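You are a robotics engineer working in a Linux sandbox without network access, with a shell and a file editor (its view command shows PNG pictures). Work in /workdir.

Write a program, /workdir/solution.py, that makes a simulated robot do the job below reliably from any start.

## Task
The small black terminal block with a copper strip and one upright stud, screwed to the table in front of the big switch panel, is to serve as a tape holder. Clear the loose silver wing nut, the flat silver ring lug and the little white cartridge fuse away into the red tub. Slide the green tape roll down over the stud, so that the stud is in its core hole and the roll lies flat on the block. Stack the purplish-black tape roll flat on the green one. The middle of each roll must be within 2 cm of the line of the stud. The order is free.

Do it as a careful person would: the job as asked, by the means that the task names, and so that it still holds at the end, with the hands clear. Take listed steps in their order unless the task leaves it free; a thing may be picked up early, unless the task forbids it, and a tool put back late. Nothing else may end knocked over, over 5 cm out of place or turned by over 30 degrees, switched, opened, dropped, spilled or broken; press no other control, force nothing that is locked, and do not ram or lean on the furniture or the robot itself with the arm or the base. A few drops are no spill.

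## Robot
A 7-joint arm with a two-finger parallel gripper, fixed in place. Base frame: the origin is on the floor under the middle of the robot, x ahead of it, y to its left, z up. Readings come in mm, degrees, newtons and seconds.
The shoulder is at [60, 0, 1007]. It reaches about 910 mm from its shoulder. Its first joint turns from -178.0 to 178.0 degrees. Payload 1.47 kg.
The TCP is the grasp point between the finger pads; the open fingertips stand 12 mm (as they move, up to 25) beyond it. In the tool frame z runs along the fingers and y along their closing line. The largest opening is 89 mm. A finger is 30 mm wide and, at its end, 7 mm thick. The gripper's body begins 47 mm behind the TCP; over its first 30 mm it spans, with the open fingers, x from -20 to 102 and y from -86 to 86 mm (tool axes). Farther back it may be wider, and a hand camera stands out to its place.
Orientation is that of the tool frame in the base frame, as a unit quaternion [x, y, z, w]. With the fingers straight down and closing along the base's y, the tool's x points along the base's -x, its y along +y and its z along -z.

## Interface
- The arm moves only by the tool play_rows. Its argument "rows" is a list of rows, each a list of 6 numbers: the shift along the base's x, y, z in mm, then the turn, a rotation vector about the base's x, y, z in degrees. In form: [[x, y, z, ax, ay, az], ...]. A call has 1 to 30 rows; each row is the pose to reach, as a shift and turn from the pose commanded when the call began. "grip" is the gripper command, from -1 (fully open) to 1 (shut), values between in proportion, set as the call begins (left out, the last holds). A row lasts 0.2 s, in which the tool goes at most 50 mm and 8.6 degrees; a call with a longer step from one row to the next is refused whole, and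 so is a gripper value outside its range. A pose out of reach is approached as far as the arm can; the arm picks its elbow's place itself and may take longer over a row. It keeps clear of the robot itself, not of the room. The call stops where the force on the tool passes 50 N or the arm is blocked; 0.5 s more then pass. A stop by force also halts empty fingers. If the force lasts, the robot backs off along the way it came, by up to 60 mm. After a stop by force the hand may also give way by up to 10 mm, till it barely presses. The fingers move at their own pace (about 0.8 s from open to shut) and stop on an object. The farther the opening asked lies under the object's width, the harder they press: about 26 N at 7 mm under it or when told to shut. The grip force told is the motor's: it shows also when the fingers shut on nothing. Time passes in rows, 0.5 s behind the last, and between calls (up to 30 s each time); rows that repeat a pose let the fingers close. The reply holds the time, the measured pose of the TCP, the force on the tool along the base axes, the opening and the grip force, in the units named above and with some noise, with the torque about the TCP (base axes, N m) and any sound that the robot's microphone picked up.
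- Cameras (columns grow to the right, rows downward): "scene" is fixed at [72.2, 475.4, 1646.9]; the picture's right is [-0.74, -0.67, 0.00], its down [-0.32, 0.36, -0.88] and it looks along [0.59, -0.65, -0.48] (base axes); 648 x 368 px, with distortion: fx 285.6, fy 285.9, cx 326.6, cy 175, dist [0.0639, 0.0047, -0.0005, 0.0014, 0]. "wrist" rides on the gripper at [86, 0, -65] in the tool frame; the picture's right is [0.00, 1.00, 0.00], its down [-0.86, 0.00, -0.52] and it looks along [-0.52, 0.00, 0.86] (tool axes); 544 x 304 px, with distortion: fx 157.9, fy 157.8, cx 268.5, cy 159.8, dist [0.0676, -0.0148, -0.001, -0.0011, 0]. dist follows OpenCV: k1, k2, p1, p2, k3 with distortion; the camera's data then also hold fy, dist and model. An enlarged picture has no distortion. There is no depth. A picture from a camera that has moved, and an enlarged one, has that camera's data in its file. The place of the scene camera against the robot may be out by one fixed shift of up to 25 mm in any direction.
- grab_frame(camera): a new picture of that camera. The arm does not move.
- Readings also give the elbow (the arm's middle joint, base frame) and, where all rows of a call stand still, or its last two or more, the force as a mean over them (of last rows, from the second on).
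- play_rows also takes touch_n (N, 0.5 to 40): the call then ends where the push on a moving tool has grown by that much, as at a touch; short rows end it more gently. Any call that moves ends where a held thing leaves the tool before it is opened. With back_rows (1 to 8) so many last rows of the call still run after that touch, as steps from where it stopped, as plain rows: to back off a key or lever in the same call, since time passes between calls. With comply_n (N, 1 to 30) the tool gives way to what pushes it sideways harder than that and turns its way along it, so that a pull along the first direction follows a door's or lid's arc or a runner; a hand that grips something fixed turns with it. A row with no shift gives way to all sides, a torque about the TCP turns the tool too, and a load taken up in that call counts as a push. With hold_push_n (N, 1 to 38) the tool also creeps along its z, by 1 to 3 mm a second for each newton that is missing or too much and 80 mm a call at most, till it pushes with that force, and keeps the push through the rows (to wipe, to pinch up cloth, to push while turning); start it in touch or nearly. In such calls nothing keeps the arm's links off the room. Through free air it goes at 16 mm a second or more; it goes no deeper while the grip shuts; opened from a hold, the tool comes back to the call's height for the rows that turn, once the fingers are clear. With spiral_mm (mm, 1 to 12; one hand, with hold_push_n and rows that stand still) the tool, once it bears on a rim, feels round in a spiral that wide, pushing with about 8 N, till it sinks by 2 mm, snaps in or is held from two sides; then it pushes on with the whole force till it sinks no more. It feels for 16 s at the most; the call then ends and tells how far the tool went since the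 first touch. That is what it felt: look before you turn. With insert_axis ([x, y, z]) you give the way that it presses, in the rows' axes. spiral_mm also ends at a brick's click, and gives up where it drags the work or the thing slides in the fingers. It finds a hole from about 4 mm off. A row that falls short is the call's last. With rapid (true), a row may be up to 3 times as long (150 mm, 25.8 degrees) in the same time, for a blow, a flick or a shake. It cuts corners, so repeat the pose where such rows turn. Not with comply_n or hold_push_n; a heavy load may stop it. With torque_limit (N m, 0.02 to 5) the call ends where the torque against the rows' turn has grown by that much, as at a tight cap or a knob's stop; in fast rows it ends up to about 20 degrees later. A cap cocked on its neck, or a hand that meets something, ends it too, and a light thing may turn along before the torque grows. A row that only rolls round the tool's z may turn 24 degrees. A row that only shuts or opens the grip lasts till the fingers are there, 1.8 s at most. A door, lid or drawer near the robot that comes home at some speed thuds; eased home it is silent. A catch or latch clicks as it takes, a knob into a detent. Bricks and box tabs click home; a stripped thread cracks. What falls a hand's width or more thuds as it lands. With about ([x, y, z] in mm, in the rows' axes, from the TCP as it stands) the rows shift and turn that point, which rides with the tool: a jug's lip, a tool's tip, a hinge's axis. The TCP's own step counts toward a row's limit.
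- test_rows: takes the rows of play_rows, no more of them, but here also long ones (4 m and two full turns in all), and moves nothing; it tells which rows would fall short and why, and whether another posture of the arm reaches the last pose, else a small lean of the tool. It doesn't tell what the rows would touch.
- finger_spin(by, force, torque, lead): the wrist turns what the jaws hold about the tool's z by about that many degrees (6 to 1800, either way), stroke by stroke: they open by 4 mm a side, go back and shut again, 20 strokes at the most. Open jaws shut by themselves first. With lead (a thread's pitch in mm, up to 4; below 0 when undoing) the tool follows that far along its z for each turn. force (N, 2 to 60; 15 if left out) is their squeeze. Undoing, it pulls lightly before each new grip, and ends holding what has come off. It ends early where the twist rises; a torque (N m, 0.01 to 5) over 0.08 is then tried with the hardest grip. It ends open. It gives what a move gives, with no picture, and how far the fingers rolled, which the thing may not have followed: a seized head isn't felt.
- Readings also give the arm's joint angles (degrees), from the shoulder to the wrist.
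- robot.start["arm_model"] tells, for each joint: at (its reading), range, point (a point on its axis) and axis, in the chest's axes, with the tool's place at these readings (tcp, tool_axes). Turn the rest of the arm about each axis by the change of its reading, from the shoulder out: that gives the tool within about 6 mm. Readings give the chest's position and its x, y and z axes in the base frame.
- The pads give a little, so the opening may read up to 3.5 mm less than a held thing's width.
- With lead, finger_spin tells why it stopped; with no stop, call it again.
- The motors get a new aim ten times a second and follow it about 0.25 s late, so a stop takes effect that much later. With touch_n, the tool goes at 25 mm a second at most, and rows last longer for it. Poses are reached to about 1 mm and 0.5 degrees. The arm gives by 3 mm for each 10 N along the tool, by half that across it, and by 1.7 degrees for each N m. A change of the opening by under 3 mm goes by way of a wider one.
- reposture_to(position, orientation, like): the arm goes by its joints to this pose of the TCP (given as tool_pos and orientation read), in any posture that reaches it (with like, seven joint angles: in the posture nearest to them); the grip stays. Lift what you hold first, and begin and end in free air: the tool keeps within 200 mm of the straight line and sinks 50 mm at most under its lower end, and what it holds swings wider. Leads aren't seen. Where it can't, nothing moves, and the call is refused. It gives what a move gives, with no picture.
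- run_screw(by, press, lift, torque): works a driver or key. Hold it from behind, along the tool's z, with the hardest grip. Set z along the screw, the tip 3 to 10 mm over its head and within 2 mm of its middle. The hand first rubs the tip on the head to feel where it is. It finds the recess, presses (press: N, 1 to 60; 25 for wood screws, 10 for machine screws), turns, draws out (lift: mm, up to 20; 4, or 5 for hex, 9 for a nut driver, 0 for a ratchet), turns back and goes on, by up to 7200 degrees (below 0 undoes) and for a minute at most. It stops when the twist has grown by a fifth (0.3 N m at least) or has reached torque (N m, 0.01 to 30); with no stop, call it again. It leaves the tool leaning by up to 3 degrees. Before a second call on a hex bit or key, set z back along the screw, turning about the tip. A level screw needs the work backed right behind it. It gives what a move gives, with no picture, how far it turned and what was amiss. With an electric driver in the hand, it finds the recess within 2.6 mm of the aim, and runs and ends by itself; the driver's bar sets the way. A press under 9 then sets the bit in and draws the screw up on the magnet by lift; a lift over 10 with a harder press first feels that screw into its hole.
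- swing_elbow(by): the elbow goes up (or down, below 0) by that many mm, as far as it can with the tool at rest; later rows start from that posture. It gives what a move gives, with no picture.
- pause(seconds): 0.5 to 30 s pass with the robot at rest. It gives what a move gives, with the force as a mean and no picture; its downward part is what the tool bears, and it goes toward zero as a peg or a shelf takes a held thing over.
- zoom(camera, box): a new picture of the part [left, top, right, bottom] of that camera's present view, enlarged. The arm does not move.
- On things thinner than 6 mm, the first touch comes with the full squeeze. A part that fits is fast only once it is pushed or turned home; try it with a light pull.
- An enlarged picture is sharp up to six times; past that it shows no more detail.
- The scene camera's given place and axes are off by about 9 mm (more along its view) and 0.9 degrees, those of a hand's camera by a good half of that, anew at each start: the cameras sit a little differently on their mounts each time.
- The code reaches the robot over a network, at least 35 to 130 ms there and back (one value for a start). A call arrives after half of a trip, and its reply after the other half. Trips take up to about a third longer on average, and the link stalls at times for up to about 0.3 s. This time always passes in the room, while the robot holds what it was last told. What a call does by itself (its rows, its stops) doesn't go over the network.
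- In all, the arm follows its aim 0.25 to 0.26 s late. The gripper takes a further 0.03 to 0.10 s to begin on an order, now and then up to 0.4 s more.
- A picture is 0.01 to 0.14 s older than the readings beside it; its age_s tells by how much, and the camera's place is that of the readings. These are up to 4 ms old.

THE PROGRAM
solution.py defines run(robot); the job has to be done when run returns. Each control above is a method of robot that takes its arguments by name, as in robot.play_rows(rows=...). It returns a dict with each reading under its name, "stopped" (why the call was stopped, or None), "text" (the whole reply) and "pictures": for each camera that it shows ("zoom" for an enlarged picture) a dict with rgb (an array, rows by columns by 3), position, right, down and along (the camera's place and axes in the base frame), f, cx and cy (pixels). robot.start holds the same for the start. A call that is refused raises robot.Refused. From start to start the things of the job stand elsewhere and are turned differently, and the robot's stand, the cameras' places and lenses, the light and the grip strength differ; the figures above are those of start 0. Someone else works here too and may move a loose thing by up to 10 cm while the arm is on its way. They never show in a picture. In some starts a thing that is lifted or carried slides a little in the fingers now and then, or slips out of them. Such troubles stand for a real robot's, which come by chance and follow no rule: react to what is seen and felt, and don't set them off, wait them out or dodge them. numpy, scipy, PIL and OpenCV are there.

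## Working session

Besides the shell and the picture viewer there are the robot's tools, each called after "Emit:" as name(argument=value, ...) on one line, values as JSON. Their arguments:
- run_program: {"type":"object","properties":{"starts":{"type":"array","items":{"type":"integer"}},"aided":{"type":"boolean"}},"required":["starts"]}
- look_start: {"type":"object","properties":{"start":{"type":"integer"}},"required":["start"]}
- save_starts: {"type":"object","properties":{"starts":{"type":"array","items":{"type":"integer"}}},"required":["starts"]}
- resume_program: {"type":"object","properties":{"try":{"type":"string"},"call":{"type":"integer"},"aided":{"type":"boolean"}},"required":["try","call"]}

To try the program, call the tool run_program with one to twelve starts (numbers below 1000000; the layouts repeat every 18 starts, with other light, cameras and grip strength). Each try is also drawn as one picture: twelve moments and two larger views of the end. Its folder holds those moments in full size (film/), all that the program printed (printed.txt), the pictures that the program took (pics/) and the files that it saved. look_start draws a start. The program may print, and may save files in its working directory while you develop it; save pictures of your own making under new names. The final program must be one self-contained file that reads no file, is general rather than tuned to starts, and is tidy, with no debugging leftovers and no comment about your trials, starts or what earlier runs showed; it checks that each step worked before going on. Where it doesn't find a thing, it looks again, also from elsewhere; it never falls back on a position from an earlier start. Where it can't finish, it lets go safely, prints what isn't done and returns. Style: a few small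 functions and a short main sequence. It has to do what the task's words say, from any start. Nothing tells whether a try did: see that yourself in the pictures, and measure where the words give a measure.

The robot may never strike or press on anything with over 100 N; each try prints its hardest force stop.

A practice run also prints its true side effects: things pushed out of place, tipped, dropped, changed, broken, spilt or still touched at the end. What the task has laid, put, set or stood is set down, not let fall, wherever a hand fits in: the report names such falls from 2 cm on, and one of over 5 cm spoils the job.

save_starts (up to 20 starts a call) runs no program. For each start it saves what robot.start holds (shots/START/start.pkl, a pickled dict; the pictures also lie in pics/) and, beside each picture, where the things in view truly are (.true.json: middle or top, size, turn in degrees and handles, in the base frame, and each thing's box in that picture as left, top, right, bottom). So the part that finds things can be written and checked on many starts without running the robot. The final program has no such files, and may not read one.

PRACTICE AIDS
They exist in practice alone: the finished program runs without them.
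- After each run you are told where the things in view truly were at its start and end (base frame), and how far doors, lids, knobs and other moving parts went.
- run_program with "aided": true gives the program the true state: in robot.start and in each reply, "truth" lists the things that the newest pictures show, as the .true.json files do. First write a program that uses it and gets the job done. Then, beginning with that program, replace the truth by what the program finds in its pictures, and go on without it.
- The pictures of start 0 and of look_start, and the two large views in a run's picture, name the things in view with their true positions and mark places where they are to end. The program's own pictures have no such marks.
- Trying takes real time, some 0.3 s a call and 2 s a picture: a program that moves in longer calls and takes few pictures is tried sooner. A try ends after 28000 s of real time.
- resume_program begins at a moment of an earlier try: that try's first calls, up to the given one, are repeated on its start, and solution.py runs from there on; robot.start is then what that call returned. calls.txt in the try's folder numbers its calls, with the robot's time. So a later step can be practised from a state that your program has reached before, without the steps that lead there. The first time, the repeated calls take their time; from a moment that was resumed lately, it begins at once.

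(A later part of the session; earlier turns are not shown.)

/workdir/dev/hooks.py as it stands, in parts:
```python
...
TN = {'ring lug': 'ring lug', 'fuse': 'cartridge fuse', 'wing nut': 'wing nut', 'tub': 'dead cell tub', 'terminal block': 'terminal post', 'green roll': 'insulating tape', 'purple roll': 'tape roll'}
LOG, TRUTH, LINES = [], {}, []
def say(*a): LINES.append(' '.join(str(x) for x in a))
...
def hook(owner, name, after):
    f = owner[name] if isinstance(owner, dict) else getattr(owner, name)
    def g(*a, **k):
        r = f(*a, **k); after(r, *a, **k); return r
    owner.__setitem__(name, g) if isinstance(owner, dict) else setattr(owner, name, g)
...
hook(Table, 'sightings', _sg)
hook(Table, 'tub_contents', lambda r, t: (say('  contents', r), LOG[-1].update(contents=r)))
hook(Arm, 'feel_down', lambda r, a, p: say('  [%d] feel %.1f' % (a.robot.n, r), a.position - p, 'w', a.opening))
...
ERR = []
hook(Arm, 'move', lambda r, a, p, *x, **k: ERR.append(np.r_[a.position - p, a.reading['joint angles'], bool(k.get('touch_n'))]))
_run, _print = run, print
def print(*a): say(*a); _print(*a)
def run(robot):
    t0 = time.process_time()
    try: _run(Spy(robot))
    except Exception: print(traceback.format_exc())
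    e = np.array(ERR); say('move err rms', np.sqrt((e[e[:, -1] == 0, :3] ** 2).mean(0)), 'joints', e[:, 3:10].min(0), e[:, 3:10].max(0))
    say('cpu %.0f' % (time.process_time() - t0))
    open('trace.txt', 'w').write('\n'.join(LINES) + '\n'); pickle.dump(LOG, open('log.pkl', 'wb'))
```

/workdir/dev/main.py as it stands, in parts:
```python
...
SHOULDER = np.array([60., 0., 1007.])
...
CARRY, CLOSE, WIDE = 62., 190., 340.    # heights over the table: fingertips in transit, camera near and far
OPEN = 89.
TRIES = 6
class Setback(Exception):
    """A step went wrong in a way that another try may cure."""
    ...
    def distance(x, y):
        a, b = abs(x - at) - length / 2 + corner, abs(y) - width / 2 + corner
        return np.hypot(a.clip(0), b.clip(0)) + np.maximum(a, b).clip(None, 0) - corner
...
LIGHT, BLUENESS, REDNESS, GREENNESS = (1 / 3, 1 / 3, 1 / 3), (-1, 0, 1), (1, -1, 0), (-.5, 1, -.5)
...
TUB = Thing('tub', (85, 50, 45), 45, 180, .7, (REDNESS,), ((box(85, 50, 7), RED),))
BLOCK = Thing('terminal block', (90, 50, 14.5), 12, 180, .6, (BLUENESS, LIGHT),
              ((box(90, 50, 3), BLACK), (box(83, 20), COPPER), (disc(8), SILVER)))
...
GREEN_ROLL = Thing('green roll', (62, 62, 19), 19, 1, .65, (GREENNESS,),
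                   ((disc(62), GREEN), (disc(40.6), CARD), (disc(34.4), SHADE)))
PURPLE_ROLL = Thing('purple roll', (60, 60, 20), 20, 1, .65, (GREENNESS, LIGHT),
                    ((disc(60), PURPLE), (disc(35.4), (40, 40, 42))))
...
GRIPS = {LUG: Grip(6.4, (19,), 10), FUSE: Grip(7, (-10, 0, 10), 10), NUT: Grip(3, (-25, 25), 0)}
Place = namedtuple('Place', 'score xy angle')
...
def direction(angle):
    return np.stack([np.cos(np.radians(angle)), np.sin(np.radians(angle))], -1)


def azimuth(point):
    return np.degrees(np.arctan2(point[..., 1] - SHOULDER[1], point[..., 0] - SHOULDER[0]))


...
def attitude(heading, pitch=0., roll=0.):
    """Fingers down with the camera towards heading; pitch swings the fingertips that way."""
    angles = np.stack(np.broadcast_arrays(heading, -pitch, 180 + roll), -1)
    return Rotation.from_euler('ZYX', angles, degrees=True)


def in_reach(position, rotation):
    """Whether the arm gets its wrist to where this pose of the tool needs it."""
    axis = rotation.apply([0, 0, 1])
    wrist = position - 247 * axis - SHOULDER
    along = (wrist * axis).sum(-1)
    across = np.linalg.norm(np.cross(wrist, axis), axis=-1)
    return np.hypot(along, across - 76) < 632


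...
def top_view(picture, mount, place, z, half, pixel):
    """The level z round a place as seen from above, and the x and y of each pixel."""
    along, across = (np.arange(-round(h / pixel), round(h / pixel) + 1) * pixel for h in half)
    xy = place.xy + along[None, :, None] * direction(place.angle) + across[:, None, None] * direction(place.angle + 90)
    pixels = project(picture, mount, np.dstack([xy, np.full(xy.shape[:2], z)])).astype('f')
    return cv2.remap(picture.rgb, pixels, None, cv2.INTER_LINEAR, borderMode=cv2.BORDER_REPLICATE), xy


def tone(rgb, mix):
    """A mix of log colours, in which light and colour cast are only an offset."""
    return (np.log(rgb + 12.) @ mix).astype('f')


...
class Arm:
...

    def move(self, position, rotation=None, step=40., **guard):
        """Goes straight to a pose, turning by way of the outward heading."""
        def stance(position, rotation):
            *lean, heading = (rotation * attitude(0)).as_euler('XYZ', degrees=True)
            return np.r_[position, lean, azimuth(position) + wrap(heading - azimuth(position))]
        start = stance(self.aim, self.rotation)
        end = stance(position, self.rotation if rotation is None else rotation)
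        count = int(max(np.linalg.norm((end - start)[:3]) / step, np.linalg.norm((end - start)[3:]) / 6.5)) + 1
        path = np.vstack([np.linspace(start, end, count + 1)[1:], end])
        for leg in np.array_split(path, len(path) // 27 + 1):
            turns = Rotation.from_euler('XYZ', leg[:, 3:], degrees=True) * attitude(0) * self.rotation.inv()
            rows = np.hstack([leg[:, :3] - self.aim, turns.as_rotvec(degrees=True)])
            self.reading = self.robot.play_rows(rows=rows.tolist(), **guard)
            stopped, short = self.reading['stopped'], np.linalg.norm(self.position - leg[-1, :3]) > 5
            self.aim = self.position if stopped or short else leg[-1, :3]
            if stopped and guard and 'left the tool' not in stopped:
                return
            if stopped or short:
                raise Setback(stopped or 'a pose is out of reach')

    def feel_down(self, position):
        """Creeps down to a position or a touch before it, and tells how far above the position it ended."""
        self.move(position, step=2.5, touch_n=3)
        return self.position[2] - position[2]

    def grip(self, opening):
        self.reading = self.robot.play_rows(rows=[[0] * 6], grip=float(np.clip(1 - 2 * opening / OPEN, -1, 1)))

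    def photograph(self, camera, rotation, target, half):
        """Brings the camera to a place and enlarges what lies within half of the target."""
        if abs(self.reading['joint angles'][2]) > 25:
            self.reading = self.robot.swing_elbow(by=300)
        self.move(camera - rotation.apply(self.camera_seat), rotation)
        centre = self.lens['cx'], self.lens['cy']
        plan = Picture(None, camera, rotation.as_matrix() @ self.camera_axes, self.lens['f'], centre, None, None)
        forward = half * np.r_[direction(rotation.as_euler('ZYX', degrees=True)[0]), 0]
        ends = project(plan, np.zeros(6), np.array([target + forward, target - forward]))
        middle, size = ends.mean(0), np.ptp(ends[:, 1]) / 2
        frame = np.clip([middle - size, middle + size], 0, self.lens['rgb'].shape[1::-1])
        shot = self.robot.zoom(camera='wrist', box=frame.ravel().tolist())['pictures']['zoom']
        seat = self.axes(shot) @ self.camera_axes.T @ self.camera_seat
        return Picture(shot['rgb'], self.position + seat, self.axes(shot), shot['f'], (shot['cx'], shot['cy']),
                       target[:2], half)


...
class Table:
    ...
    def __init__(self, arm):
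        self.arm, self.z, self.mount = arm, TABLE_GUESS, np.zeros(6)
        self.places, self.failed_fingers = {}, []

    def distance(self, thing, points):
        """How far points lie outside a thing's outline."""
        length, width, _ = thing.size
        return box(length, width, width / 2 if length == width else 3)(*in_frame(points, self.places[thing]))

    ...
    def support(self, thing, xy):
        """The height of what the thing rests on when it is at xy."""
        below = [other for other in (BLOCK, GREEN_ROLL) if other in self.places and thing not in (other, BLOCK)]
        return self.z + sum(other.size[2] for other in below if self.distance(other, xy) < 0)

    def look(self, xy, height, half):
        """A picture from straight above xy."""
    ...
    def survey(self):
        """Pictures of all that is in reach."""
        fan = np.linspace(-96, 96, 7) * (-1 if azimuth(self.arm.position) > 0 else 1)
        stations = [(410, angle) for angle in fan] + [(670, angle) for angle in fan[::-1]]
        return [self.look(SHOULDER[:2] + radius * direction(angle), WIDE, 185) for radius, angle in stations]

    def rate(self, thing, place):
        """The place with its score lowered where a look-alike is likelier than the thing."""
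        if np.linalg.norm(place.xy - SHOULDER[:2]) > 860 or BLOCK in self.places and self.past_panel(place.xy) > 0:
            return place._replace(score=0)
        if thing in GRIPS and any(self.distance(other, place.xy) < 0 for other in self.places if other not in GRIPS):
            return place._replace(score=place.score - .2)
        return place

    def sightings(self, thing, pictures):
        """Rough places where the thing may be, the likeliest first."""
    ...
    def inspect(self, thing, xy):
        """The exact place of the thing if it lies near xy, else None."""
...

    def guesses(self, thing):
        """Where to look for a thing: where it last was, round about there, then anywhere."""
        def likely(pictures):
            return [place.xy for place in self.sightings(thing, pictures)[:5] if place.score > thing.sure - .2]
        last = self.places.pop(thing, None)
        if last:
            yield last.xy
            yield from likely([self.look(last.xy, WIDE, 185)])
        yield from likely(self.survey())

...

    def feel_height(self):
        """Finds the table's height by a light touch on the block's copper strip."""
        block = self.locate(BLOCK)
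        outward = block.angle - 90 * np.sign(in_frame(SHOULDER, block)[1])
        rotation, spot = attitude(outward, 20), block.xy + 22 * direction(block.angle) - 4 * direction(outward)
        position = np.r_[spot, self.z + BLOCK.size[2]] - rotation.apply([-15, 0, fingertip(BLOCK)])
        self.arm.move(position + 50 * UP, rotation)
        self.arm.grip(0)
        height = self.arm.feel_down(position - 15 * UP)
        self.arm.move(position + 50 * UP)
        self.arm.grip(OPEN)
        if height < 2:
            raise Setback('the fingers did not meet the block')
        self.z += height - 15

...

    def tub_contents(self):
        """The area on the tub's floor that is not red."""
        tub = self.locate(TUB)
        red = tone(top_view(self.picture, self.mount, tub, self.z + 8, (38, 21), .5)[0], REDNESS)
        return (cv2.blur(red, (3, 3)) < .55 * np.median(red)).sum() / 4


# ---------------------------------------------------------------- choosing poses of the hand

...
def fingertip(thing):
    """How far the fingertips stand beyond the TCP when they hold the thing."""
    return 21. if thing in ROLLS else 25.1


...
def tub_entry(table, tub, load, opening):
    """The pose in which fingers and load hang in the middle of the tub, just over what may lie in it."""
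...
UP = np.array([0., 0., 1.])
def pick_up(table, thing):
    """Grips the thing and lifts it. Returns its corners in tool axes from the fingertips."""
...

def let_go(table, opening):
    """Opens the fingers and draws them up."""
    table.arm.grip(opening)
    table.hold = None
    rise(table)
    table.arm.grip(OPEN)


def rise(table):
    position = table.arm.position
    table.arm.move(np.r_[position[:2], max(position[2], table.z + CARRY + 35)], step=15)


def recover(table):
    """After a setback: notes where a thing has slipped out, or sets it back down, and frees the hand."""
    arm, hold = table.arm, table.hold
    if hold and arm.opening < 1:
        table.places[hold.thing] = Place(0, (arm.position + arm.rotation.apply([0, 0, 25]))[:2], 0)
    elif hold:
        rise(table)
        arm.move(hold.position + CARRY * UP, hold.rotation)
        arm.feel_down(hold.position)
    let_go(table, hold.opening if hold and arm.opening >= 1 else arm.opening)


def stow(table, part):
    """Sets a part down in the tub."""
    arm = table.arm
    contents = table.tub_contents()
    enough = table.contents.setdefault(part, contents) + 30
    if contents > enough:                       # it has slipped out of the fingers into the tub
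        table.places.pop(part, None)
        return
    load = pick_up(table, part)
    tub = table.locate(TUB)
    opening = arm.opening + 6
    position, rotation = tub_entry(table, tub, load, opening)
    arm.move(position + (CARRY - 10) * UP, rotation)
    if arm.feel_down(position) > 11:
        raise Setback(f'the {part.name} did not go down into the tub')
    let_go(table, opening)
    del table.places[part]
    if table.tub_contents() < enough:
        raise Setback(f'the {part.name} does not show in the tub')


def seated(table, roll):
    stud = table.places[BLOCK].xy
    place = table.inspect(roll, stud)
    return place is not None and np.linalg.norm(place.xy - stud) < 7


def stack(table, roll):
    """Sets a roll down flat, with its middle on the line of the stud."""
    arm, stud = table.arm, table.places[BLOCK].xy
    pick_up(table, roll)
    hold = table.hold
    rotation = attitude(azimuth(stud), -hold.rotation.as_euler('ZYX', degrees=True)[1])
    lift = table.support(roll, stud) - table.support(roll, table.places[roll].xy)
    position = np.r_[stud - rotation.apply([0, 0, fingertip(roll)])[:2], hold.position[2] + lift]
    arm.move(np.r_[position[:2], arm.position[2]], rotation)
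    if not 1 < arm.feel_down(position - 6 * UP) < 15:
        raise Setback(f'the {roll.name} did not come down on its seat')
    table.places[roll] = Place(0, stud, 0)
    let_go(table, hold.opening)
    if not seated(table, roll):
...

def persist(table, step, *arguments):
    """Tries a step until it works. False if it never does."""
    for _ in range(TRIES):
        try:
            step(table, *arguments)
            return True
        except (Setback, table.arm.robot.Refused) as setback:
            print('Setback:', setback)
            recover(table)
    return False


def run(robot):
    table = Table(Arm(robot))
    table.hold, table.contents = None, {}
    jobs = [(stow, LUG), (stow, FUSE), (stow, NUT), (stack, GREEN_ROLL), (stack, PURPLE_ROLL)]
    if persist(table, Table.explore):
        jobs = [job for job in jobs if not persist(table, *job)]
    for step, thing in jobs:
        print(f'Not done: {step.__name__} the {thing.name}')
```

View /tmp/m.png

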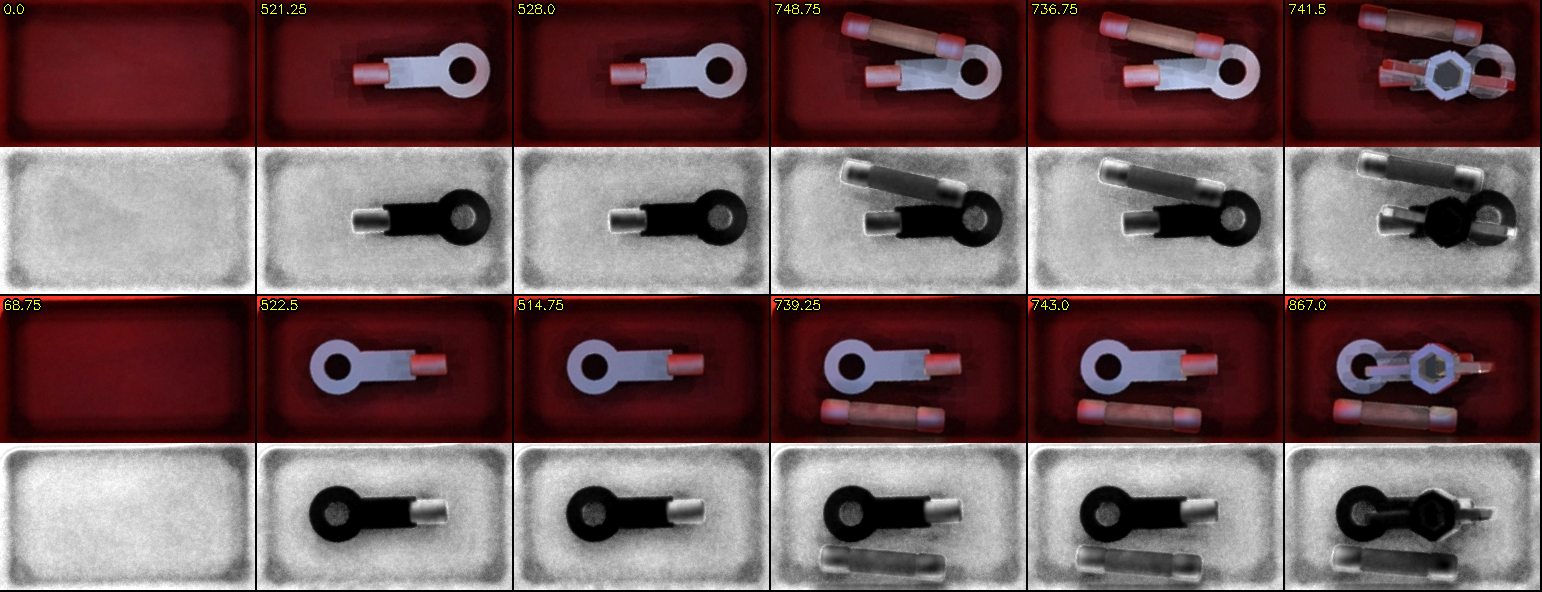

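```bash
cd /workdir/dev; python3 - <<'E'
s=open('main.py').read()
def rep(a,b):
    global s
    assert s.count(a)>=1,a
    s=s.replace(a,b)
a=s.index("    def move(self");b=s.index("            stopped, short =")
s=s[:a]+'''    def move(self, position, rotation=None, step=40., **guard):
        """Goes to a pose along an arc round the shoulder. A guarded move may end early, at a touch."""
        start = to_polar(self.aim, self.rotation)
        end = to_polar(position, self.rotation if rotation is None else rotation)
        out, swing, up, *turn = abs(end - start)
        way = np.linalg.norm([out, np.radians(swing) * max(start[0], end[0]), up])
        count = int(max(way / step, (swing + np.linalg.norm(turn)) / 7)) + 1
        path = np.vstack([np.linspace(start, end, count + 1)[1:], end])
        for leg in np.array_split(path, len(path) // 26 + 1):
            positions, rotations = from_polar(leg)
            rows = np.hstack([positions - self.aim, (rotations * self.rotation.inv()).as_rotvec(degrees=True)])
            self.reading = self.robot.play_rows(rows=rows.tolist(), **guard)
'''+s[b:]
rep("leg[-1, :3]","positions[-1]")
rep('''def in_reach(''','''def to_polar(position, rotation):
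    """A pose as radius, azimuth, height, and its lean and heading against the outward direction."""
    outward = azimuth(position)
    angles = (attitude(outward).inv() * rotation).as_euler('XYZ', degrees=True)
    return np.r_[np.linalg.norm((position - SHOULDER)[:2]), outward, position[2], angles]


def from_polar(poses):
    positions = np.c_[SHOULDER[:2] + poses[:, :1] * direction(poses[:, 1]), poses[:, 2]]
    return positions, attitude(poses[:, 1]) * Rotation.from_euler('XYZ', poses[:, 3:], degrees=True)


def in_reach(''')
rep("""        if abs(self.reading['joint angles'][2]) > 25:
""","""        if abs((self.reading['elbow'] - SHOULDER)[:2] @ direction(azimuth(self.position) + 90)) > 70:
""")
rep("self.places, self.failed_fingers = {}, []","self.places, self.failed_fingers, self.first_floors, self.hold, self.picture = {}, [], {}, None, None")
rep("    table.hold, table.contents = None, {}\n","")
a=s.index("    def guesses(");b=s.index("    def feel_height")
s=s[:a]+'''    def search(self, thing, pictures):
        """Inspects the likeliest places in the pictures until one holds the thing."""
        likely = [place for place in self.sightings(thing, pictures)[:4] if place.score > thing.sure - .15]
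        return next(filter(None, (self.inspect(thing, place.xy) for place in likely)), None)

    def find_again(self, thing):
        """Looks where the thing last was, then round about there."""
        last = self.places.pop(thing, None)
        return last and (self.inspect(thing, last.xy) or self.search(thing, [self.look(last.xy, WIDE, 185)]))

    def locate(self, thing):
        place = self.find_again(thing) or self.search(thing, self.survey())
        if not place:
            raise Setback(f'the {thing.name} is not to be seen')
        return place

'''+s[b:]
a=s.index("    def tub_contents(");b=s.index("# ---------------------------------------------------------------- choosing")
s=s[:a]+'''    def tub_floor(self):
        """A map of the tub's floor: 1 where it is bare and red, less where parts lie."""
        tub = self.locate(TUB)
        red = tone(top_view(self.picture, self.mount, tub, self.z + 8, (37, 20), .5)[0], REDNESS)
        return cv2.GaussianBlur(red / np.median(red), None, 1.5)


def changed(floor, earlier):
    """Whether two maps of the tub's floor differ by a part, whichever way round they lie."""
    return min((abs(floor - other) > .35).sum() for other in (earlier, earlier[::-1, ::-1])) > 100


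'''+s[b:]
rep("""        if thing in GRIPS and any(""","""        if thing in GRIPS and TUB in self.places and self.distance(TUB, place.xy) < 0:
            return place._replace(score=0)
        if thing in GRIPS and any(""")
a=s.index("def stow(");b=s.index("def persist(")
s=s[:a]+'''def stow(table, part):
    """Sets a part down in the tub, unless it has slipped into it on an earlier try."""
    arm, floor = table.arm, table.tub_floor()
    if changed(floor, table.first_floors.setdefault(part, floor)) and not table.find_again(part):
        return
    load = pick_up(table, part)
    opening = arm.opening + 6
    position, rotation = tub_entry(table, table.locate(TUB), load, opening)
    arm.move(position + (CARRY - 10) * UP, rotation)
    if arm.feel_down(position) > 11:
        raise Setback(f'the {part.name} did not go down into the tub')
    let_go(table, opening)
    if not changed(table.tub_floor(), floor):
        raise Setback(f'the {part.name} does not show in the tub')
    del table.places[part]


def on_block(table, roll):
    return roll in table.places and table.distance(BLOCK, table.places[roll].xy) < 0


def seated(table, roll):
    """Whether the roll is seen with its middle on the line of the stud."""
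    stud = table.places[BLOCK].xy
    place = on_block(table, roll) and table.inspect(roll, stud)
    return place and np.linalg.norm(place.xy - stud) < 7


def stack(table, roll):
    """Sets a roll down flat on the line of the stud: the green one on the block, the purple one on the green."""
    if seated(table, roll):
        return
    if roll is PURPLE_ROLL and not on_block(table, roll):
        stack(table, GREEN_ROLL)
    arm, stud = table.arm, table.places[BLOCK].xy
    pick_up(table, roll)
    hold = table.hold
    rotation = attitude(azimuth(stud), -hold.rotation.as_euler('ZYX', degrees=True)[1])
    lift = table.support(roll, stud) - table.support(roll, table.places[roll].xy)
    position = np.r_[stud - rotation.apply([0, 0, fingertip(roll)])[:2], hold.position[2] + lift]
    arm.move(np.r_[position[:2], arm.position[2]], rotation)
    if not 1 < arm.feel_down(position - 8 * UP) < 26:
        raise Setback(f'the {roll.name} did not come down on its seat')
    let_go(table, hold.opening)
    if not seated(table, roll):
        raise Setback(f'the {roll.name} is off the line of the stud')


'''+s[b:]
a=s.index("def let_go(");b=s.index("def stow(")
s=s[:a]+'''def rise(table):
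    position = table.arm.position
    table.arm.move(np.r_[position[:2], max(position[2], table.z + CARRY + 35)], step=15)


def let_go(table, opening):
    """Notes where the held thing is left, opens the fingers that far and draws them up."""
    arm = table.arm
    if table.hold:
        table.places[table.hold.thing] = Place(0, (arm.position + arm.rotation.apply([0, 0, 25]))[:2], 0)
        table.hold = None
    arm.grip(opening)
    rise(table)
    arm.grip(OPEN)


def recover(table):
    """Frees the hand after a setback. What it still holds is set down where it came from."""
    arm, hold = table.arm, table.hold
    if hold and arm.opening > 1:
        rise(table)
        arm.move(hold.position + CARRY * UP, hold.rotation)
        arm.feel_down(hold.position)
        let_go(table, hold.opening)
    else:
        let_go(table, arm.opening)


'''+s[b:]
a=s.index("def persist(");b=s.index("def run(")
s=s[:a]+'''def attempt(table, step, *arguments):
    try:
        step(table, *arguments)
        return True
    except (Setback, table.arm.robot.Refused) as setback:
        print('Setback:', setback)
        return False


def persist(table, step, *arguments):
    """Tries a step until it works, with the hand freed after each setback. False if it never does."""
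    for _ in range(TRIES):
        if attempt(table, step, *arguments):
            return True
        any(attempt(table, recover) for _ in range(3))
    return False


'''+s[b:]
open('main.py','w').write(s)
h=open('hooks.py').read()
h=h.replace("hook(Table, 'tub_contents', lambda r, t: (say('  contents', r), LOG[-1].update(contents=r)))","hook(Table, 'tub_floor', lambda r, t: LOG[-1].update(contents=0))\nhook(globals(), 'changed', lambda r, f, e: say('  changed', min((abs(f - o) > .35).sum() for o in (e, e[::-1, ::-1]))))")
h=h.replace("a.reading['joint angles'], bool","a.reading['joint angles'], a.reading['elbow'][2], bool").replace("e[:, 3:10].min(0), e[:, 3:10].max(0)","e[:, 3:11].min(0), e[:, 3:11].max(0)")
h=h.replace("    except Exception: print(traceback.format_exc())","    except Exception: print(traceback.format_exc())\n    say('END', [(k, TRUTH[k]['centre'], TRUTH[k].get('tilt')) for k in TN.values() if k in TRUTH])")
open('hooks.py','w').write(h)
E
cat > summ.py <<'E'
import sys,re,glob
for d in sys.argv[1:]:
    T=open(d+'/trace.txt').read().split('\n'); print('==',d.split('/')[-1])
    sc={};er={};si=[];ch=[];gr=[]
    for l in T:
        m=re.search(r"inspect ([a-z ]+) \[.*-> \('([\d.]+)'.*?\)(?: err \[ *(\S+) +(\S+) *\] (\S+))?",l)
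        if m:
            sc[m[1]]=min(sc.get(m[1],9),float(m[2]))
            if m[3]: er[m[1]]=max(er.get(m[1],0),round((float(m[3])**2+float(m[4])**2)**.5,1))
            if m[5] and abs(float(m[5]))>4: print('   ANGLE',l)
        m=re.search(r"sight 14 ([a-z ]+) ([\d.]+) .*next ([\d.]+)",l)
        if m and len(si)<7: si.append('%s %s/%s'%(m[1].split()[-1][:4] if 'roll' not in m[1] else m[1][:4],m[2][1:],m[3][1:]))
        if 'changed' in l: ch.append(l.split()[-1])
        m=re.search(r"choose ([a-z ]+) .*hpr \[ *(\S+) +(\S+) +(\S+) *\] az (\S+) cost (\S+) crowd (\S+)",l)
        if m: gr.append('%s(%d,%d,%d%s)'%(m[1][:4],(float(m[2])-float(m[5])+180)%360-180,round(float(m[3])),round(float(m[4])%360-180),'' if m[7]=='0.0' else ' c'+m[7]))
        if re.search('Setback|!!|~~|Not done|Error|-> None',l): print('  ',l.strip()[:170])
        if l.startswith('calib') or l.startswith('move err'): print('  ',l)
    print('   sight',*si); print('   close',*['%s %.2f/%s'%(k[:6],v,er.get(k,'')) for k,v in sc.items()]); print('   changed',*ch,'|',*gr)
E
cat main.py hooks.py > ../solution.py; python3 -c "
from main import *
p=np.array([500,200,1000.]);R=attitude(100,15,5);q=to_polar(p,R);print(q);a,b=from_polar(q[None]);print(a,(b*R.inv()).magnitude())"
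```

```text
[ 483.32183894   24.44395478 1000.           15.75228616   -1.15107045
  -76.05547753]
[[ 500.  200. 1000.]] [3.41136801e-16]
```

Emit:
run_program(starts=[1,2,3,4,5,7], aided=true)

```text
start 1: the program ran to its end; ended at 259 s after 144 calls; force stops 0; side effects: none; picture: runs/012_start1/film.png
truly, at the start (base frame, mm): wing nut middle [513.0, -12.0, 949.0], turned -8.0 degrees; dead cell tub middle [441.0, -275.0, 962.0], turned 160.0 degrees; ring lug middle [616.0, -80.0, 943.0], turned 134.0 degrees; cartridge fuse middle [756.0, -32.0, 943.0], turned 153.0 degrees; insulating tape middle [578.0, 32.0, 949.0], turned 90.0 degrees; terminal post middle [740.0, 50.0, 953.0], turned -90.0 degrees; tape roll middle [455.0, -165.0, 950.0], turned 166.0 degrees
truly, at the end (base frame, mm): dead cell tub middle [438.0, -330.0, 962.0], turned 161.0 degrees; insulating tape middle [740.0, 50.0, 964.0], turned 94.0 degrees; terminal post middle [740.0, 50.0, 953.0], turned -90.0 degrees; tape roll middle [739.0, 51.0, 984.0], turned -170.0 degrees; machine screw middle [722.0, -104.0, 948.0], turned -102.0 degrees; machine screw middle [755.0, -104.0, 948.0], turned -82.0 degrees; screw tray middle [740.0, -130.0, 951.0], turned -90.0 degrees; machine screw middle [724.0, -146.0, 948.0], turned -92.0 degrees; machine screw middle [757.0, -146.0, 948.0], turned -72.0 degrees; main switch middle [920.0, 25.0, 1028.0], turned to 0.0 degrees (shut 0.0, open 90.0); nav lamp switch middle [909.0, -50.0, 1020.0], turned to -15.0 degrees (shut -15.0, open 15.0); AA cell middle [717.0, -270.0, 951.0], turned -90.0 degrees; AA cell middle [740.0, -270.0, 951.0], turned -90.0 degrees; cell tray middle [740.0, -270.0, 951.0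], turned -90.0 degrees; AA cell middle [763.0, -270.0, 951.0], turned -90.0 degrees; float switch middle [1025.0, -205.0, 1026.0], turned to -0.0 degrees (shut 0.0, open 35.0)
truly, parts that move: test key slides from 0 (shut) to 3 (open) mm: -0 at the start, -0 to -0 on the way, -0 at the end; nav lamp switch turns from -15 (shut) to 15 (open) degrees: -15 at the start, -15 to -15 on the way, -15 at the end; main switch turns from 0 (shut) to 90 (open) degrees: 0 at the start, 0 to 0 on the way, 0 at the end; blower switch turns from -15 (shut) to 15 (open) degrees: -15 at the start, -15 to -15 on the way, -15 at the end; top tool cabinet drawer slides from 0 (shut) to 375 (open) mm: 0 at the start, 0 to 0 on the way, 0 at the end; float switch turns from 0 (shut) to 35 (open) degrees: -0 at the start, -0 to -0 on the way, -0 at the end

start 2: the program ran to its end; ended at 329 s after 229 calls; force stops 0; side effects: none; picture: runs/012_start2/film.png
truly, at the start (base frame, mm): wing nut middle [560.0, 461.0, 949.0], turned 111.0 degrees; dead cell tub middle [478.0, 68.0, 962.0], turned 80.0 degrees; ring lug middle [394.0, 185.0, 943.0], turned 119.0 degrees; cartridge fuse middle [392.0, 613.0, 943.0], turned -150.0 degrees; insulating tape middle [298.0, 422.0, 949.0], turned -43.0 degrees; terminal post middle [382.0, 523.0, 953.0], turned -45.0 degrees; tape roll middle [159.0, 354.0, 950.0], turned 84.0 degrees
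truly, at the end (base frame, mm): insulating tape middle [381.0, 523.0, 964.0], turned -45.0 degrees; terminal post middle [382.0, 523.0, 953.0], turned -45.0 degrees; tape roll middle [381.0, 522.0, 984.0], turned 73.0 degrees; machine screw middle [478.0, 402.0, 948.0], turned -57.0 degrees; machine screw middle [501.0, 425.0, 948.0], turned -37.0 degrees; screw tray middle [509.0, 396.0, 951.0], turned -45.0 degrees; machine screw middle [509.0, 374.0, 948.0], turned -47.0 degrees; machine screw middle [532.0, 398.0, 948.0], turned -27.0 degrees; main switch middle [527.0, 633.0, 1028.0], turned to 0.0 degrees (shut 0.0, open 90.0); nav lamp switch middle [572.0, 572.0, 1020.0], turned to -15.0 degrees (shut -15.0, open 15.0); blower switch middle [614.0, 530.0, 1020.0], turned to -15.0 degrees (shut -15.0, open 15.0); AA cell middle [592.0, 281.0, 951.0], turned -45.0 degrees; AA cell middle [608.0, 297.0, 951.0], turned -45.0 degrees; cell tray middle [608.0, 297.0, 951.0], turned -45.0 degrees; AA cell middle [624.0, 313.0, 951.0], turned -45.0 degrees; blower fan middle [700.0, 658.0, 1034.0], turned to 0.0 degrees (shut 0.0, open 360.0)
truly, parts that move: test key slides from 0 (shut) to 3 (open) mm: -0 at the start, -0 to -0 on the way, -0 at the end; plus contact slides from 0 (shut) to 0 (open) mm: -0 at the start, -0 to -0 on the way, -0 at the end; minus contact slides from 0 (shut) to 4 (open) mm: -0 at the start, -0 to -0 on the way, -0 at the end; blower switch turns from -15 (shut) to 15 (open) degrees: -15 at the start, -15 to -15 on the way, -15 at the end; main switch turns from 0 (shut) to 90 (open) degrees: 0 at the start, 0 to 0 on the way, 0 at the end; nav lamp switch turns from -15 (shut) to 15 (open) degrees: -15 at the start, -15 to -15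 on the way, -15 at the end; blower fan turns from 0 (shut) to 360 (open) degrees: 0 at the start, 0 to 0 on the way, 0 at the end; float switch turns from 0 (shut) to 35 (open) degrees: -0 at the start, -0 to -0 on the way, -0 at the end
Setback: a pose is out of reach
Setback: a pose is out of reach
Setback: a pose is out of reach
Setback: a pose is out of reach
Setback: a pose is out of reach

start 3: the program ran to its end; ended at 457 s after 328 calls; force stops 0; side effects: none; picture: runs/012_start3/film.png
truly, at the start (base frame, mm): wing nut middle [406.0, -347.0, 949.0], turned 147.0 degrees; dead cell tub middle [387.0, -457.0, 962.0], turned -149.0 degrees; ring lug middle [402.0, -52.0, 943.0], turned -105.0 degrees; cartridge fuse middle [725.0, 55.0, 943.0], turned -107.0 degrees; insulating tape middle [549.0, -16.0, 949.0], turned -91.0 degrees; terminal post middle [690.0, 0.0, 953.0], turned -90.0 degrees; tape roll middle [482.0, -139.0, 950.0], turned 15.0 degrees
truly, at the end (base frame, mm): wing nut middle [380.0, -448.0, 959.0], turned 121.0 degrees; dead cell tub middle [387.0, -457.0, 962.0], turned -149.0 degrees; ring lug middle [389.0, -461.0, 947.0], turned 122.0 degrees; cartridge fuse middle [725.0, 55.0, 943.0], turned -107.0 degrees; insulating tape middle [690.0, -1.0, 964.0], turned -90.0 degrees; terminal post middle [690.0, 0.0, 953.0], turned -90.0 degrees; tape roll middle [690.0, 0.0, 984.0], turned 35.0 degrees; machine screw middle [672.0, -154.0, 948.0], turned -102.0 degrees; machine screw middle [705.0, -154.0, 948.0], turned -82.0 degrees; screw tray middle [690.0, -180.0, 951.0], turned -90.0 degrees; machine screw middle [675.0, -196.0, 948.0], turned -92.0 degrees; machine screw middle [708.0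, -196.0, 948.0], turned -72.0 degrees; main switch middle [870.0, -25.0, 1028.0], turned to 0.0 degrees (shut 0.0, open 90.0); nav lamp switch middle [859.0, -100.0, 1020.0], turned to -15.0 degrees (shut -15.0, open 15.0); blower switch middle [859.0, -160.0, 1020.0], turned to -15.0 degrees (shut -15.0, open 15.0); scorched fuse middle [860.0, -225.0, 1026.0], turned -90.0 degrees
truly, parts that move: test key slides from 0 (shut) to 3 (open) mm: -0 at the start, -0 to -0 on the way, -0 at the end; minus contact slides from 0 (shut) to 4 (open) mm: -0 at the start, -0 to -0 on the way, -0 at the end; main switch turns from 0 (shut) to 90 (open) degrees: 0 at the start, 0 to 0 on the way, 0 at the end; nav lamp switch turns from -15 (shut) to 15 (open) degrees: -15 at the start, -15 to -15 on the way, -15 at the end; blower switch turns from -15 (shut) to 15 (open) degrees: -15 at the start, -15 to -15 on the way, -15 at the end; top tool cabinet drawer slides from 0 (shut) to 375 (open) mm: 0 at the start, 0 to 0 on the way, 0 at the end; blower fan turns from 0 (shut) to 360 (open) degrees: 0 at the start, 0 to 0 on the way, 0 at the end
Setback: the fuse is not to be seen
Setback: the fuse is not to be seen
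Setback: the fuse is not to be seen

start 4: the program ran to its end; ended at 302 s after 187 calls; force stops 0; side effects: none; picture: runs/012_start4/film.png
truly, at the start (base frame, mm): wing nut middle [395.0, 394.0, 949.0], turned 172.0 degrees; dead cell tub middle [555.0, 42.0, 962.0], turned 112.0 degrees; ring lug middle [524.0, 571.0, 943.0], turned 38.0 degrees; cartridge fuse middle [456.0, 543.0, 943.0], turned 16.0 degrees; insulating tape middle [318.0, 491.0, 949.0], turned -85.0 degrees; terminal post middle [382.0, 594.0, 953.0], turned -45.0 degrees; tape roll middle [187.0, 433.0, 950.0], turned 171.0 degrees
truly, at the end (base frame, mm): wing nut middle [546.0, 36.0, 960.0], turned -157.0 degrees; dead cell tub middle [555.0, 42.0, 962.0], turned 112.0 degrees; ring lug middle [524.0, 571.0, 943.0], turned 38.0 degrees; insulating tape middle [382.0, 594.0, 964.0], turned -84.0 degrees; terminal post middle [382.0, 594.0, 953.0], turned -45.0 degrees; tape roll middle [382.0, 595.0, 984.0], turned 163.0 degrees; machine screw middle [478.0, 473.0, 948.0], turned -57.0 degrees; machine screw middle [501.0, 496.0, 948.0], turned -37.0 degrees; screw tray middle [509.0, 467.0, 951.0], turned -45.0 degrees; machine screw middle [509.0, 445.0, 948.0], turned -47.0 degrees; machine screw middle [532.0, 468.0, 948.0], turned -27.0 degrees; nav lamp switch middle [572.0, 643.0, 1020.0], turned to -15.0 degrees (shut -15.0, open 15.0); blower switch middle [614.0, 600.0, 1020.0], turned to -15.0 degrees (shut -15.0, open 15.0); scorched fuse middle [661.0, 555.0, 1026.0], turned -45.0 degrees; AA cell middle [592.0, 352.0, 951.0], turned -45.0 degrees; AA cell middle [608.0, 368.0, 951.0], turned -45.0 degrees
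truly, parts that move: test key slides from 0 (shut) to 3 (open) mm: -0 at the start, -0 to -0 on the way, -0 at the end; plus contact slides from 0 (shut) to 0 (open) mm: -0 at the start, -0 to -0 on the way, -0 at the end; minus contact slides from 0 (shut) to 4 (open) mm: -0 at the start, -0 to -0 on the way, -0 at the end; nav lamp switch turns from -15 (shut) to 15 (open) degrees: -15 at the start, -15 to -15 on the way, -15 at the end; blower switch turns from -15 (shut) to 15 (open) degrees: -15 at the start, -15 to -15 on the way, -15 at the end
Setback: the fingers did not get hold of the ring lug
Setback: the fingers did not get hold of the ring lug
Setback: the fingers did not get hold of the ring lug
Setback: the fingers did not get hold of the ring lug
Setback: the fingers did not get hold of the ring lug
Setback: the fingers did not get hold of the ring lug
Not done: stow the ring lug

start 5: the program ran to its end; ended at 244 s after 141 calls; force stops 0; side effects: none; picture: runs/012_start5/film.png
truly, at the start (base frame, mm): wing nut middle [514.0, -412.0, 949.0], turned 157.0 degrees; dead cell tub middle [409.0, -270.0, 962.0], turned -179.0 degrees; ring lug middle [480.0, -197.0, 943.0], turned 138.0 degrees; cartridge fuse middle [650.0, -91.0, 943.0], turned -84.0 degrees; insulating tape middle [544.0, -16.0, 949.0], turned -157.0 degrees; terminal post middle [690.0, 0.0, 953.0], turned -90.0 degrees; tape roll middle [411.0, 19.0, 950.0], turned -53.0 degrees
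truly, at the end (base frame, mm): wing nut middle [420.0, -260.0, 953.0], turned 91.0 degrees; dead cell tub middle [410.0, -270.0, 962.0], turned -179.0 degrees; ring lug middle [404.0, -275.0, 947.0], turned 106.0 degrees; cartridge fuse middle [410.0, -268.0, 949.0], turned -75.0 degrees; insulating tape middle [690.0, 0.0, 964.0], turned -157.0 degrees; terminal post middle [690.0, 0.0, 953.0], turned -90.0 degrees; tape roll middle [690.0, 0.0, 984.0], turned -53.0 degrees; machine screw middle [672.0, -154.0, 948.0], turned -102.0 degrees; machine screw middle [705.0, -154.0, 948.0], turned -82.0 degrees; screw tray middle [690.0, -180.0, 951.0], turned -90.0 degrees; machine screw middle [675.0, -196.0, 948.0], turned -92.0 degrees; machine screw middle [708.0, -195.0, 948.0], turned -72.0 degrees; main switch middle [870.0, -25.0, 1028.0], turned to 0.0 degrees (shut 0.0, open 90.0); nav lamp switch middle [859.0, -100.0, 1020.0], turned to -15.0 degrees (shut -15.0, open 15.0); blower switch middle [859.0, -160.0, 1020.0], turned to -15.0 degrees (shut -15.0, open 15.0); scorched fuse middle [860.0, -225.0, 1026.0], turned -90.0 degrees
truly, parts that move: top tool cabinet drawer slides from 0 (shut) to 375 (open) mm: 0 at the start, 0 to 0 on the way, 0 at the end; main switch turns from 0 (shut) to 90 (open) degrees: 0 at the start, 0 to 0 on the way, 0 at the end; nav lamp switch turns from -15 (shut) to 15 (open) degrees: -15 at the start, -15 to -15 on the way, -15 at the end; blower switch turns from -15 (shut) to 15 (open) degrees: -15 at the start, -15 to -15 on the way, -15 at the end; test key slides from 0 (shut) to 3 (open) mm: -0 at the start, -0 to -0 on the way, -0 at the end; minus contact slides from 0 (shut) to 4 (open) mm: -0 at the start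, -0 to -0 on the way, -0 at the end

start 7: the program ran to its end; ended at 240 s after 143 calls; force stops 0; side effects: none; picture: runs/012_start7/film.png
truly, at the start (base frame, mm): wing nut middle [625.0, -371.0, 949.0], turned -24.0 degrees; dead cell tub middle [540.0, -248.0, 962.0], turned -41.0 degrees; ring lug middle [519.0, -59.0, 943.0], turned 146.0 degrees; cartridge fuse middle [746.0, -129.0, 943.0], turned 126.0 degrees; insulating tape middle [667.0, -78.0, 949.0], turned -21.0 degrees; terminal post middle [790.0, -50.0, 953.0], turned -90.0 degrees; tape roll middle [500.0, -141.0, 950.0], turned -85.0 degrees
truly, at the end (base frame, mm): wing nut middle [553.0, -182.0, 956.0], turned 26.0 degrees; dead cell tub middle [568.0, -178.0, 962.0], turned -42.0 degrees; ring lug middle [573.0, -174.0, 947.0], turned -132.0 degrees; cartridge fuse middle [553.0, -169.0, 947.0], turned -129.0 degrees; insulating tape middle [789.0, -50.0, 964.0], turned -15.0 degrees; terminal post middle [790.0, -50.0, 953.0], turned -90.0 degrees; tape roll middle [789.0, -50.0, 984.0], turned -69.0 degrees; machine screw middle [772.0, -204.0, 948.0], turned -102.0 degrees; machine screw middle [805.0, -204.0, 948.0], turned -82.0 degrees; screw tray middle [790.0, -230.0, 951.0], turned -90.0 degrees; machine screw middle [774.0, -246.0, 948.0], turned -92.0 degrees; machine screw middle [807.0, -246.0, 948.0], turned -72.0 degrees; main switch middle [970.0, -75.0, 1028.0], turned to 0.0 degrees (shut 0.0, open 90.0); nav lamp switch middle [959.0, -150.0, 1020.0], turned to -15.0 degrees (shut -15.0, open 15.0); blower switch middle [959.0, -210.0, 1020.0], turned to -15.0 degrees (shut -15.0, open 15.0); scorched fuse middle [960.0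, -275.0, 1026.0], turned -90.0 degrees
truly, parts that move: main switch turns from 0 (shut) to 90 (open) degrees: 0 at the start, 0 to 0 on the way, 0 at the end; nav lamp switch turns from -15 (shut) to 15 (open) degrees: -15 at the start, -15 to -15 on the way, -15 at the end; blower switch turns from -15 (shut) to 15 (open) degrees: -15 at the start, -15 to -15 on the way, -15 at the end; top tool cabinet drawer slides from 0 (shut) to 375 (open) mm: 0 at the start, 0 to 0 on the way, 0 at the end; test key slides from 0 (shut) to 3 (open) mm: -0 at the start, -0 to -0 on the way, -0 at the end
```

```bash
cd /workdir; python3 dev/summ.py runs/012_start*
```

```text
== 012_start1
   calib [-0.5  1.7 13.  -0.3  0.1 -0.1] z 939.9 err [-0.3  0.2] 0 z953.0 tilt0
   [53 p19] inspect tub [ 440.6 -273.2] -> None
   move err rms [1. 1. 1.] joints [ -58.4  -43.5  -51.2   57.8  -22.6   27.9  -90.8 1207.3] [  68.4   37.9   36.2  144.6   25.    94.1   93.3 1303.7]
   sight bloc .80/.44 tub .85/.48 gree .92/.38 purp .82/.53 lug .78/.58 fuse .77/.65 nut .69/.53
   close termin 0.77/5.3 tub 0.89/0.7 ring l 0.88/1.0 fuse 0.81/0.3 wing n 0.84/0.1 green  0.94/0.5 purple 0.84/1.0
   changed 0 2376 0 892 0 2503 | ring(-37,15,0) tub(-69,15,0) fuse(-23,15,0) tub(-68,15,0) wing(-6,-15,0) tub(-66,-15,0) gree(-4,10,0) purp(3,10,0)
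== 012_start2
   Setback: a pose is out of reach
   Setback: a pose is out of reach
   Setback: a pose is out of reach
   Setback: a pose is out of reach
   Setback: a pose is out of reach
   calib [3.9 2.5 0.6 0.3 0.2 0.2] z 939.9 err [-0.5  0.1] -0 z953.0 tilt0
   move err rms [1.3 1.4 1.4] joints [ -88.1  -58.8  -53.    53.7  -23.2   34.4  -99.2 1197.6] [  86.6   41.    61.   150.4   30.8   83.3   90.1 1304. ]
   sight bloc .76/.43 tub .84/.46 gree .93/.38 purp .84/.54 lug .82/.57 fuse .69/.62 nut .66/.46
   close termin 0.78/4.4 tub 0.84/0.4 ring l 0.84/1.2 fuse 0.72/0.7 wing n 0.83/0.2 green  0.94/0.8 purple 0.80/0.5
   changed 0 2365 0 979 0 6591 | ring(86,15,0) tub(-17,15,0) fuse(-31,15,0) tub(-17,15,0) wing(56,30,0) tub(-18,20,0) gree(-1,10,0) purp(-4,10,0)
== 012_start3
   calib [ 0.9  6.9 -2.   0.2  0.3  0.1] z 939.9 err [-0.2 -0.4] 0 z953.0 tilt0
   [78 p26] inspect fuse [ 169.3 -765.6] -> None
   [82 p28] inspect fuse [ 276.5 -640.5] -> None
   [84 p29] inspect fuse [ 289.4 -580.5] -> None
   [86 p30] inspect fuse [ 109.9 -606.2] -> None
   [125 p47] inspect fuse [ 190.7 -765.4] -> None
   [131 p50] inspect fuse [ 227.2 -765.4] -> None
   [138 p53] inspect fuse [346.  252.7] -> None
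   [146 p56] inspect fuse [ 225.8 -348. ] -> None
   Setback: the fuse is not to be seen
   [190 p74] inspect fuse [ 178.  -766.5] -> None
   [197 p77] inspect fuse [367.8 254.6] -> None
   [203 p80] inspect fuse [385.3 285. ] -> None
   [209 p83] inspect fuse [405.2 254.4] -> None
   Setback: the fuse is not to be seen
   [252 p101] inspect fuse [ 189.3 -766.5] -> None
   [259 p104] inspect fuse [361.6 253.4] -> None
   [265 p107] inspect fuse [401.9 253.3] -> None
   [271 p110] inspect fuse [224.7 310.2] -> None
   Setback: the fuse is not to be seen
   move err rms [1.  1.2 0.9] joints [ -62.9  -76.2  -56.    47.5  -31.9   30.3  -92.  1126.9] [  76.7   50.2   31.7  159.3   34.6  102.1   92.5 1304.6]
   sight bloc .79/.46 tub .76/.45 gree .94/.37 purp .82/.59 lug .78/.59 fuse .64/.64 nut .68/.54
   close termin 0.74/6.2 tub 0.77/1.1 ring l 0.80/0.6 wing n 0.88/0.4 green  0.94/0.5 purple 0.80/0.8
   changed 0 2449 0 2 36 103 0 1153 | ring(86,15,0) tub(-4,15,0) wing(13,-15,0) tub(-3,-10,0) gree(2,10,0) purp(-2,10,0)
== 012_start4
   calib [3.6 0.6 3.2 0.  0.3 0. ] z 940.0 err [-0.4 -0.2] 1 z953.0 tilt0
   Setback: the fingers did not get hold of the ring lug
   Setback: the fingers did not get hold of the ring lug
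   Setback: the fingers did not get hold of the ring lug
   Setback: the fingers did not get hold of the ring lug
   Setback: the fingers did not get hold of the ring lug
   Setback: the fingers did not get hold of the ring lug
   Not done: stow the ring lug
   move err rms [0.6 0.7 0.7] joints [ -88.7  -41.9  -32.1   62.2  -37.3   35.   -71.5 1201.4] [  91.1   39.    71.7  140.8   36.8   89.9   96.8 1306. ]
   sight bloc .80/.42 tub .83/.48 gree .90/.39 purp .84/.49 lug .82/.50 fuse .83/.65 nut .69/.52
   close termin 0.81/5.0 tub 0.88/0.5 ring l 0.86/0.3 fuse 0.81/0.8 wing n 0.87/0.3 green  0.93/0.4 purple 0.80/0.8
   changed 0 0 0 0 0 0 0 1247 0 920 | ring(-6,35,0 c8.9) ring(-6,35,0 c9.2) ring(-6,35,0 c8.9) ring(-6,35,0 c9.2) ring(-14,35,0 c10.8) ring(-38,35,0 c13.6) fuse(-38,15,0) tub(17,15,0) wing(-57,-15,0) tub(17,-10,0) gree(-2,10,0) purp(-4,10,0)
== 012_start5
   calib [-2.1  1.4 -1.9  0.  -0.2 -0. ] z 939.7 err [-0.2  0.2] -0 z953.0 tilt0
   move err rms [0.5 0.5 0.6] joints [ -52.7  -56.2  -63.1   67.3  -24.2   30.4  -92.4 1214.7] [  82.4   24.3   24.8  154.    26.5   84.3   91.8 1306.1]
   sight bloc .78/.45 tub .88/.45 gree .92/.39 purp .83/.50 lug .85/.61 fuse .70/.64 nut .64/.57
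   close termin 0.77/3.3 tub 0.87/0.5 ring l 0.89/0.8 fuse 0.71/0.8 wing n 0.89/0.4 green  0.93/0.8 purple 0.81/1.0
   changed 0 2268 0 865 0 2868 | ring(-16,15,0) tub(-52,15,0) fuse(-75,15,0) tub(-51,15,0) wing(19,15,0) tub(-50,15,0) gree(2,10,0) purp(-3,10,0)
== 012_start7
   calib [ 2.  -4.2 -3.9  0.1  0.   0.3] z 939.9 err [-0.4  0. ] 0 z953.0 tilt0
   move err rms [0.9 1.1 0.9] joints [ -59.7  -42.1  -50.5   49.6  -22.5   27.6  -89.4 1186.2] [  78.    42.7   31.6  139.6   21.7   82.6   90.2 1306.8]
   sight bloc .80/.45 tub .74/.46 gree .91/.33 purp .86/.51 lug .84/.55 fuse .79/.63 nut .75/.57
   close termin 0.77/5.3 tub 0.84/0.8 ring l 0.92/0.2 fuse 0.82/0.7 wing n 0.89/0.6 green  0.95/0.6 purple 0.80/0.9
   changed 0 2129 0 1159 0 771 | ring(-27,15,0) tub(68,15,0) fuse(-43,15,0) tub(65,15,0) wing(7,15,0) tub(64,15,0) gree(-3,20,0) purp(-2,20,0)
```

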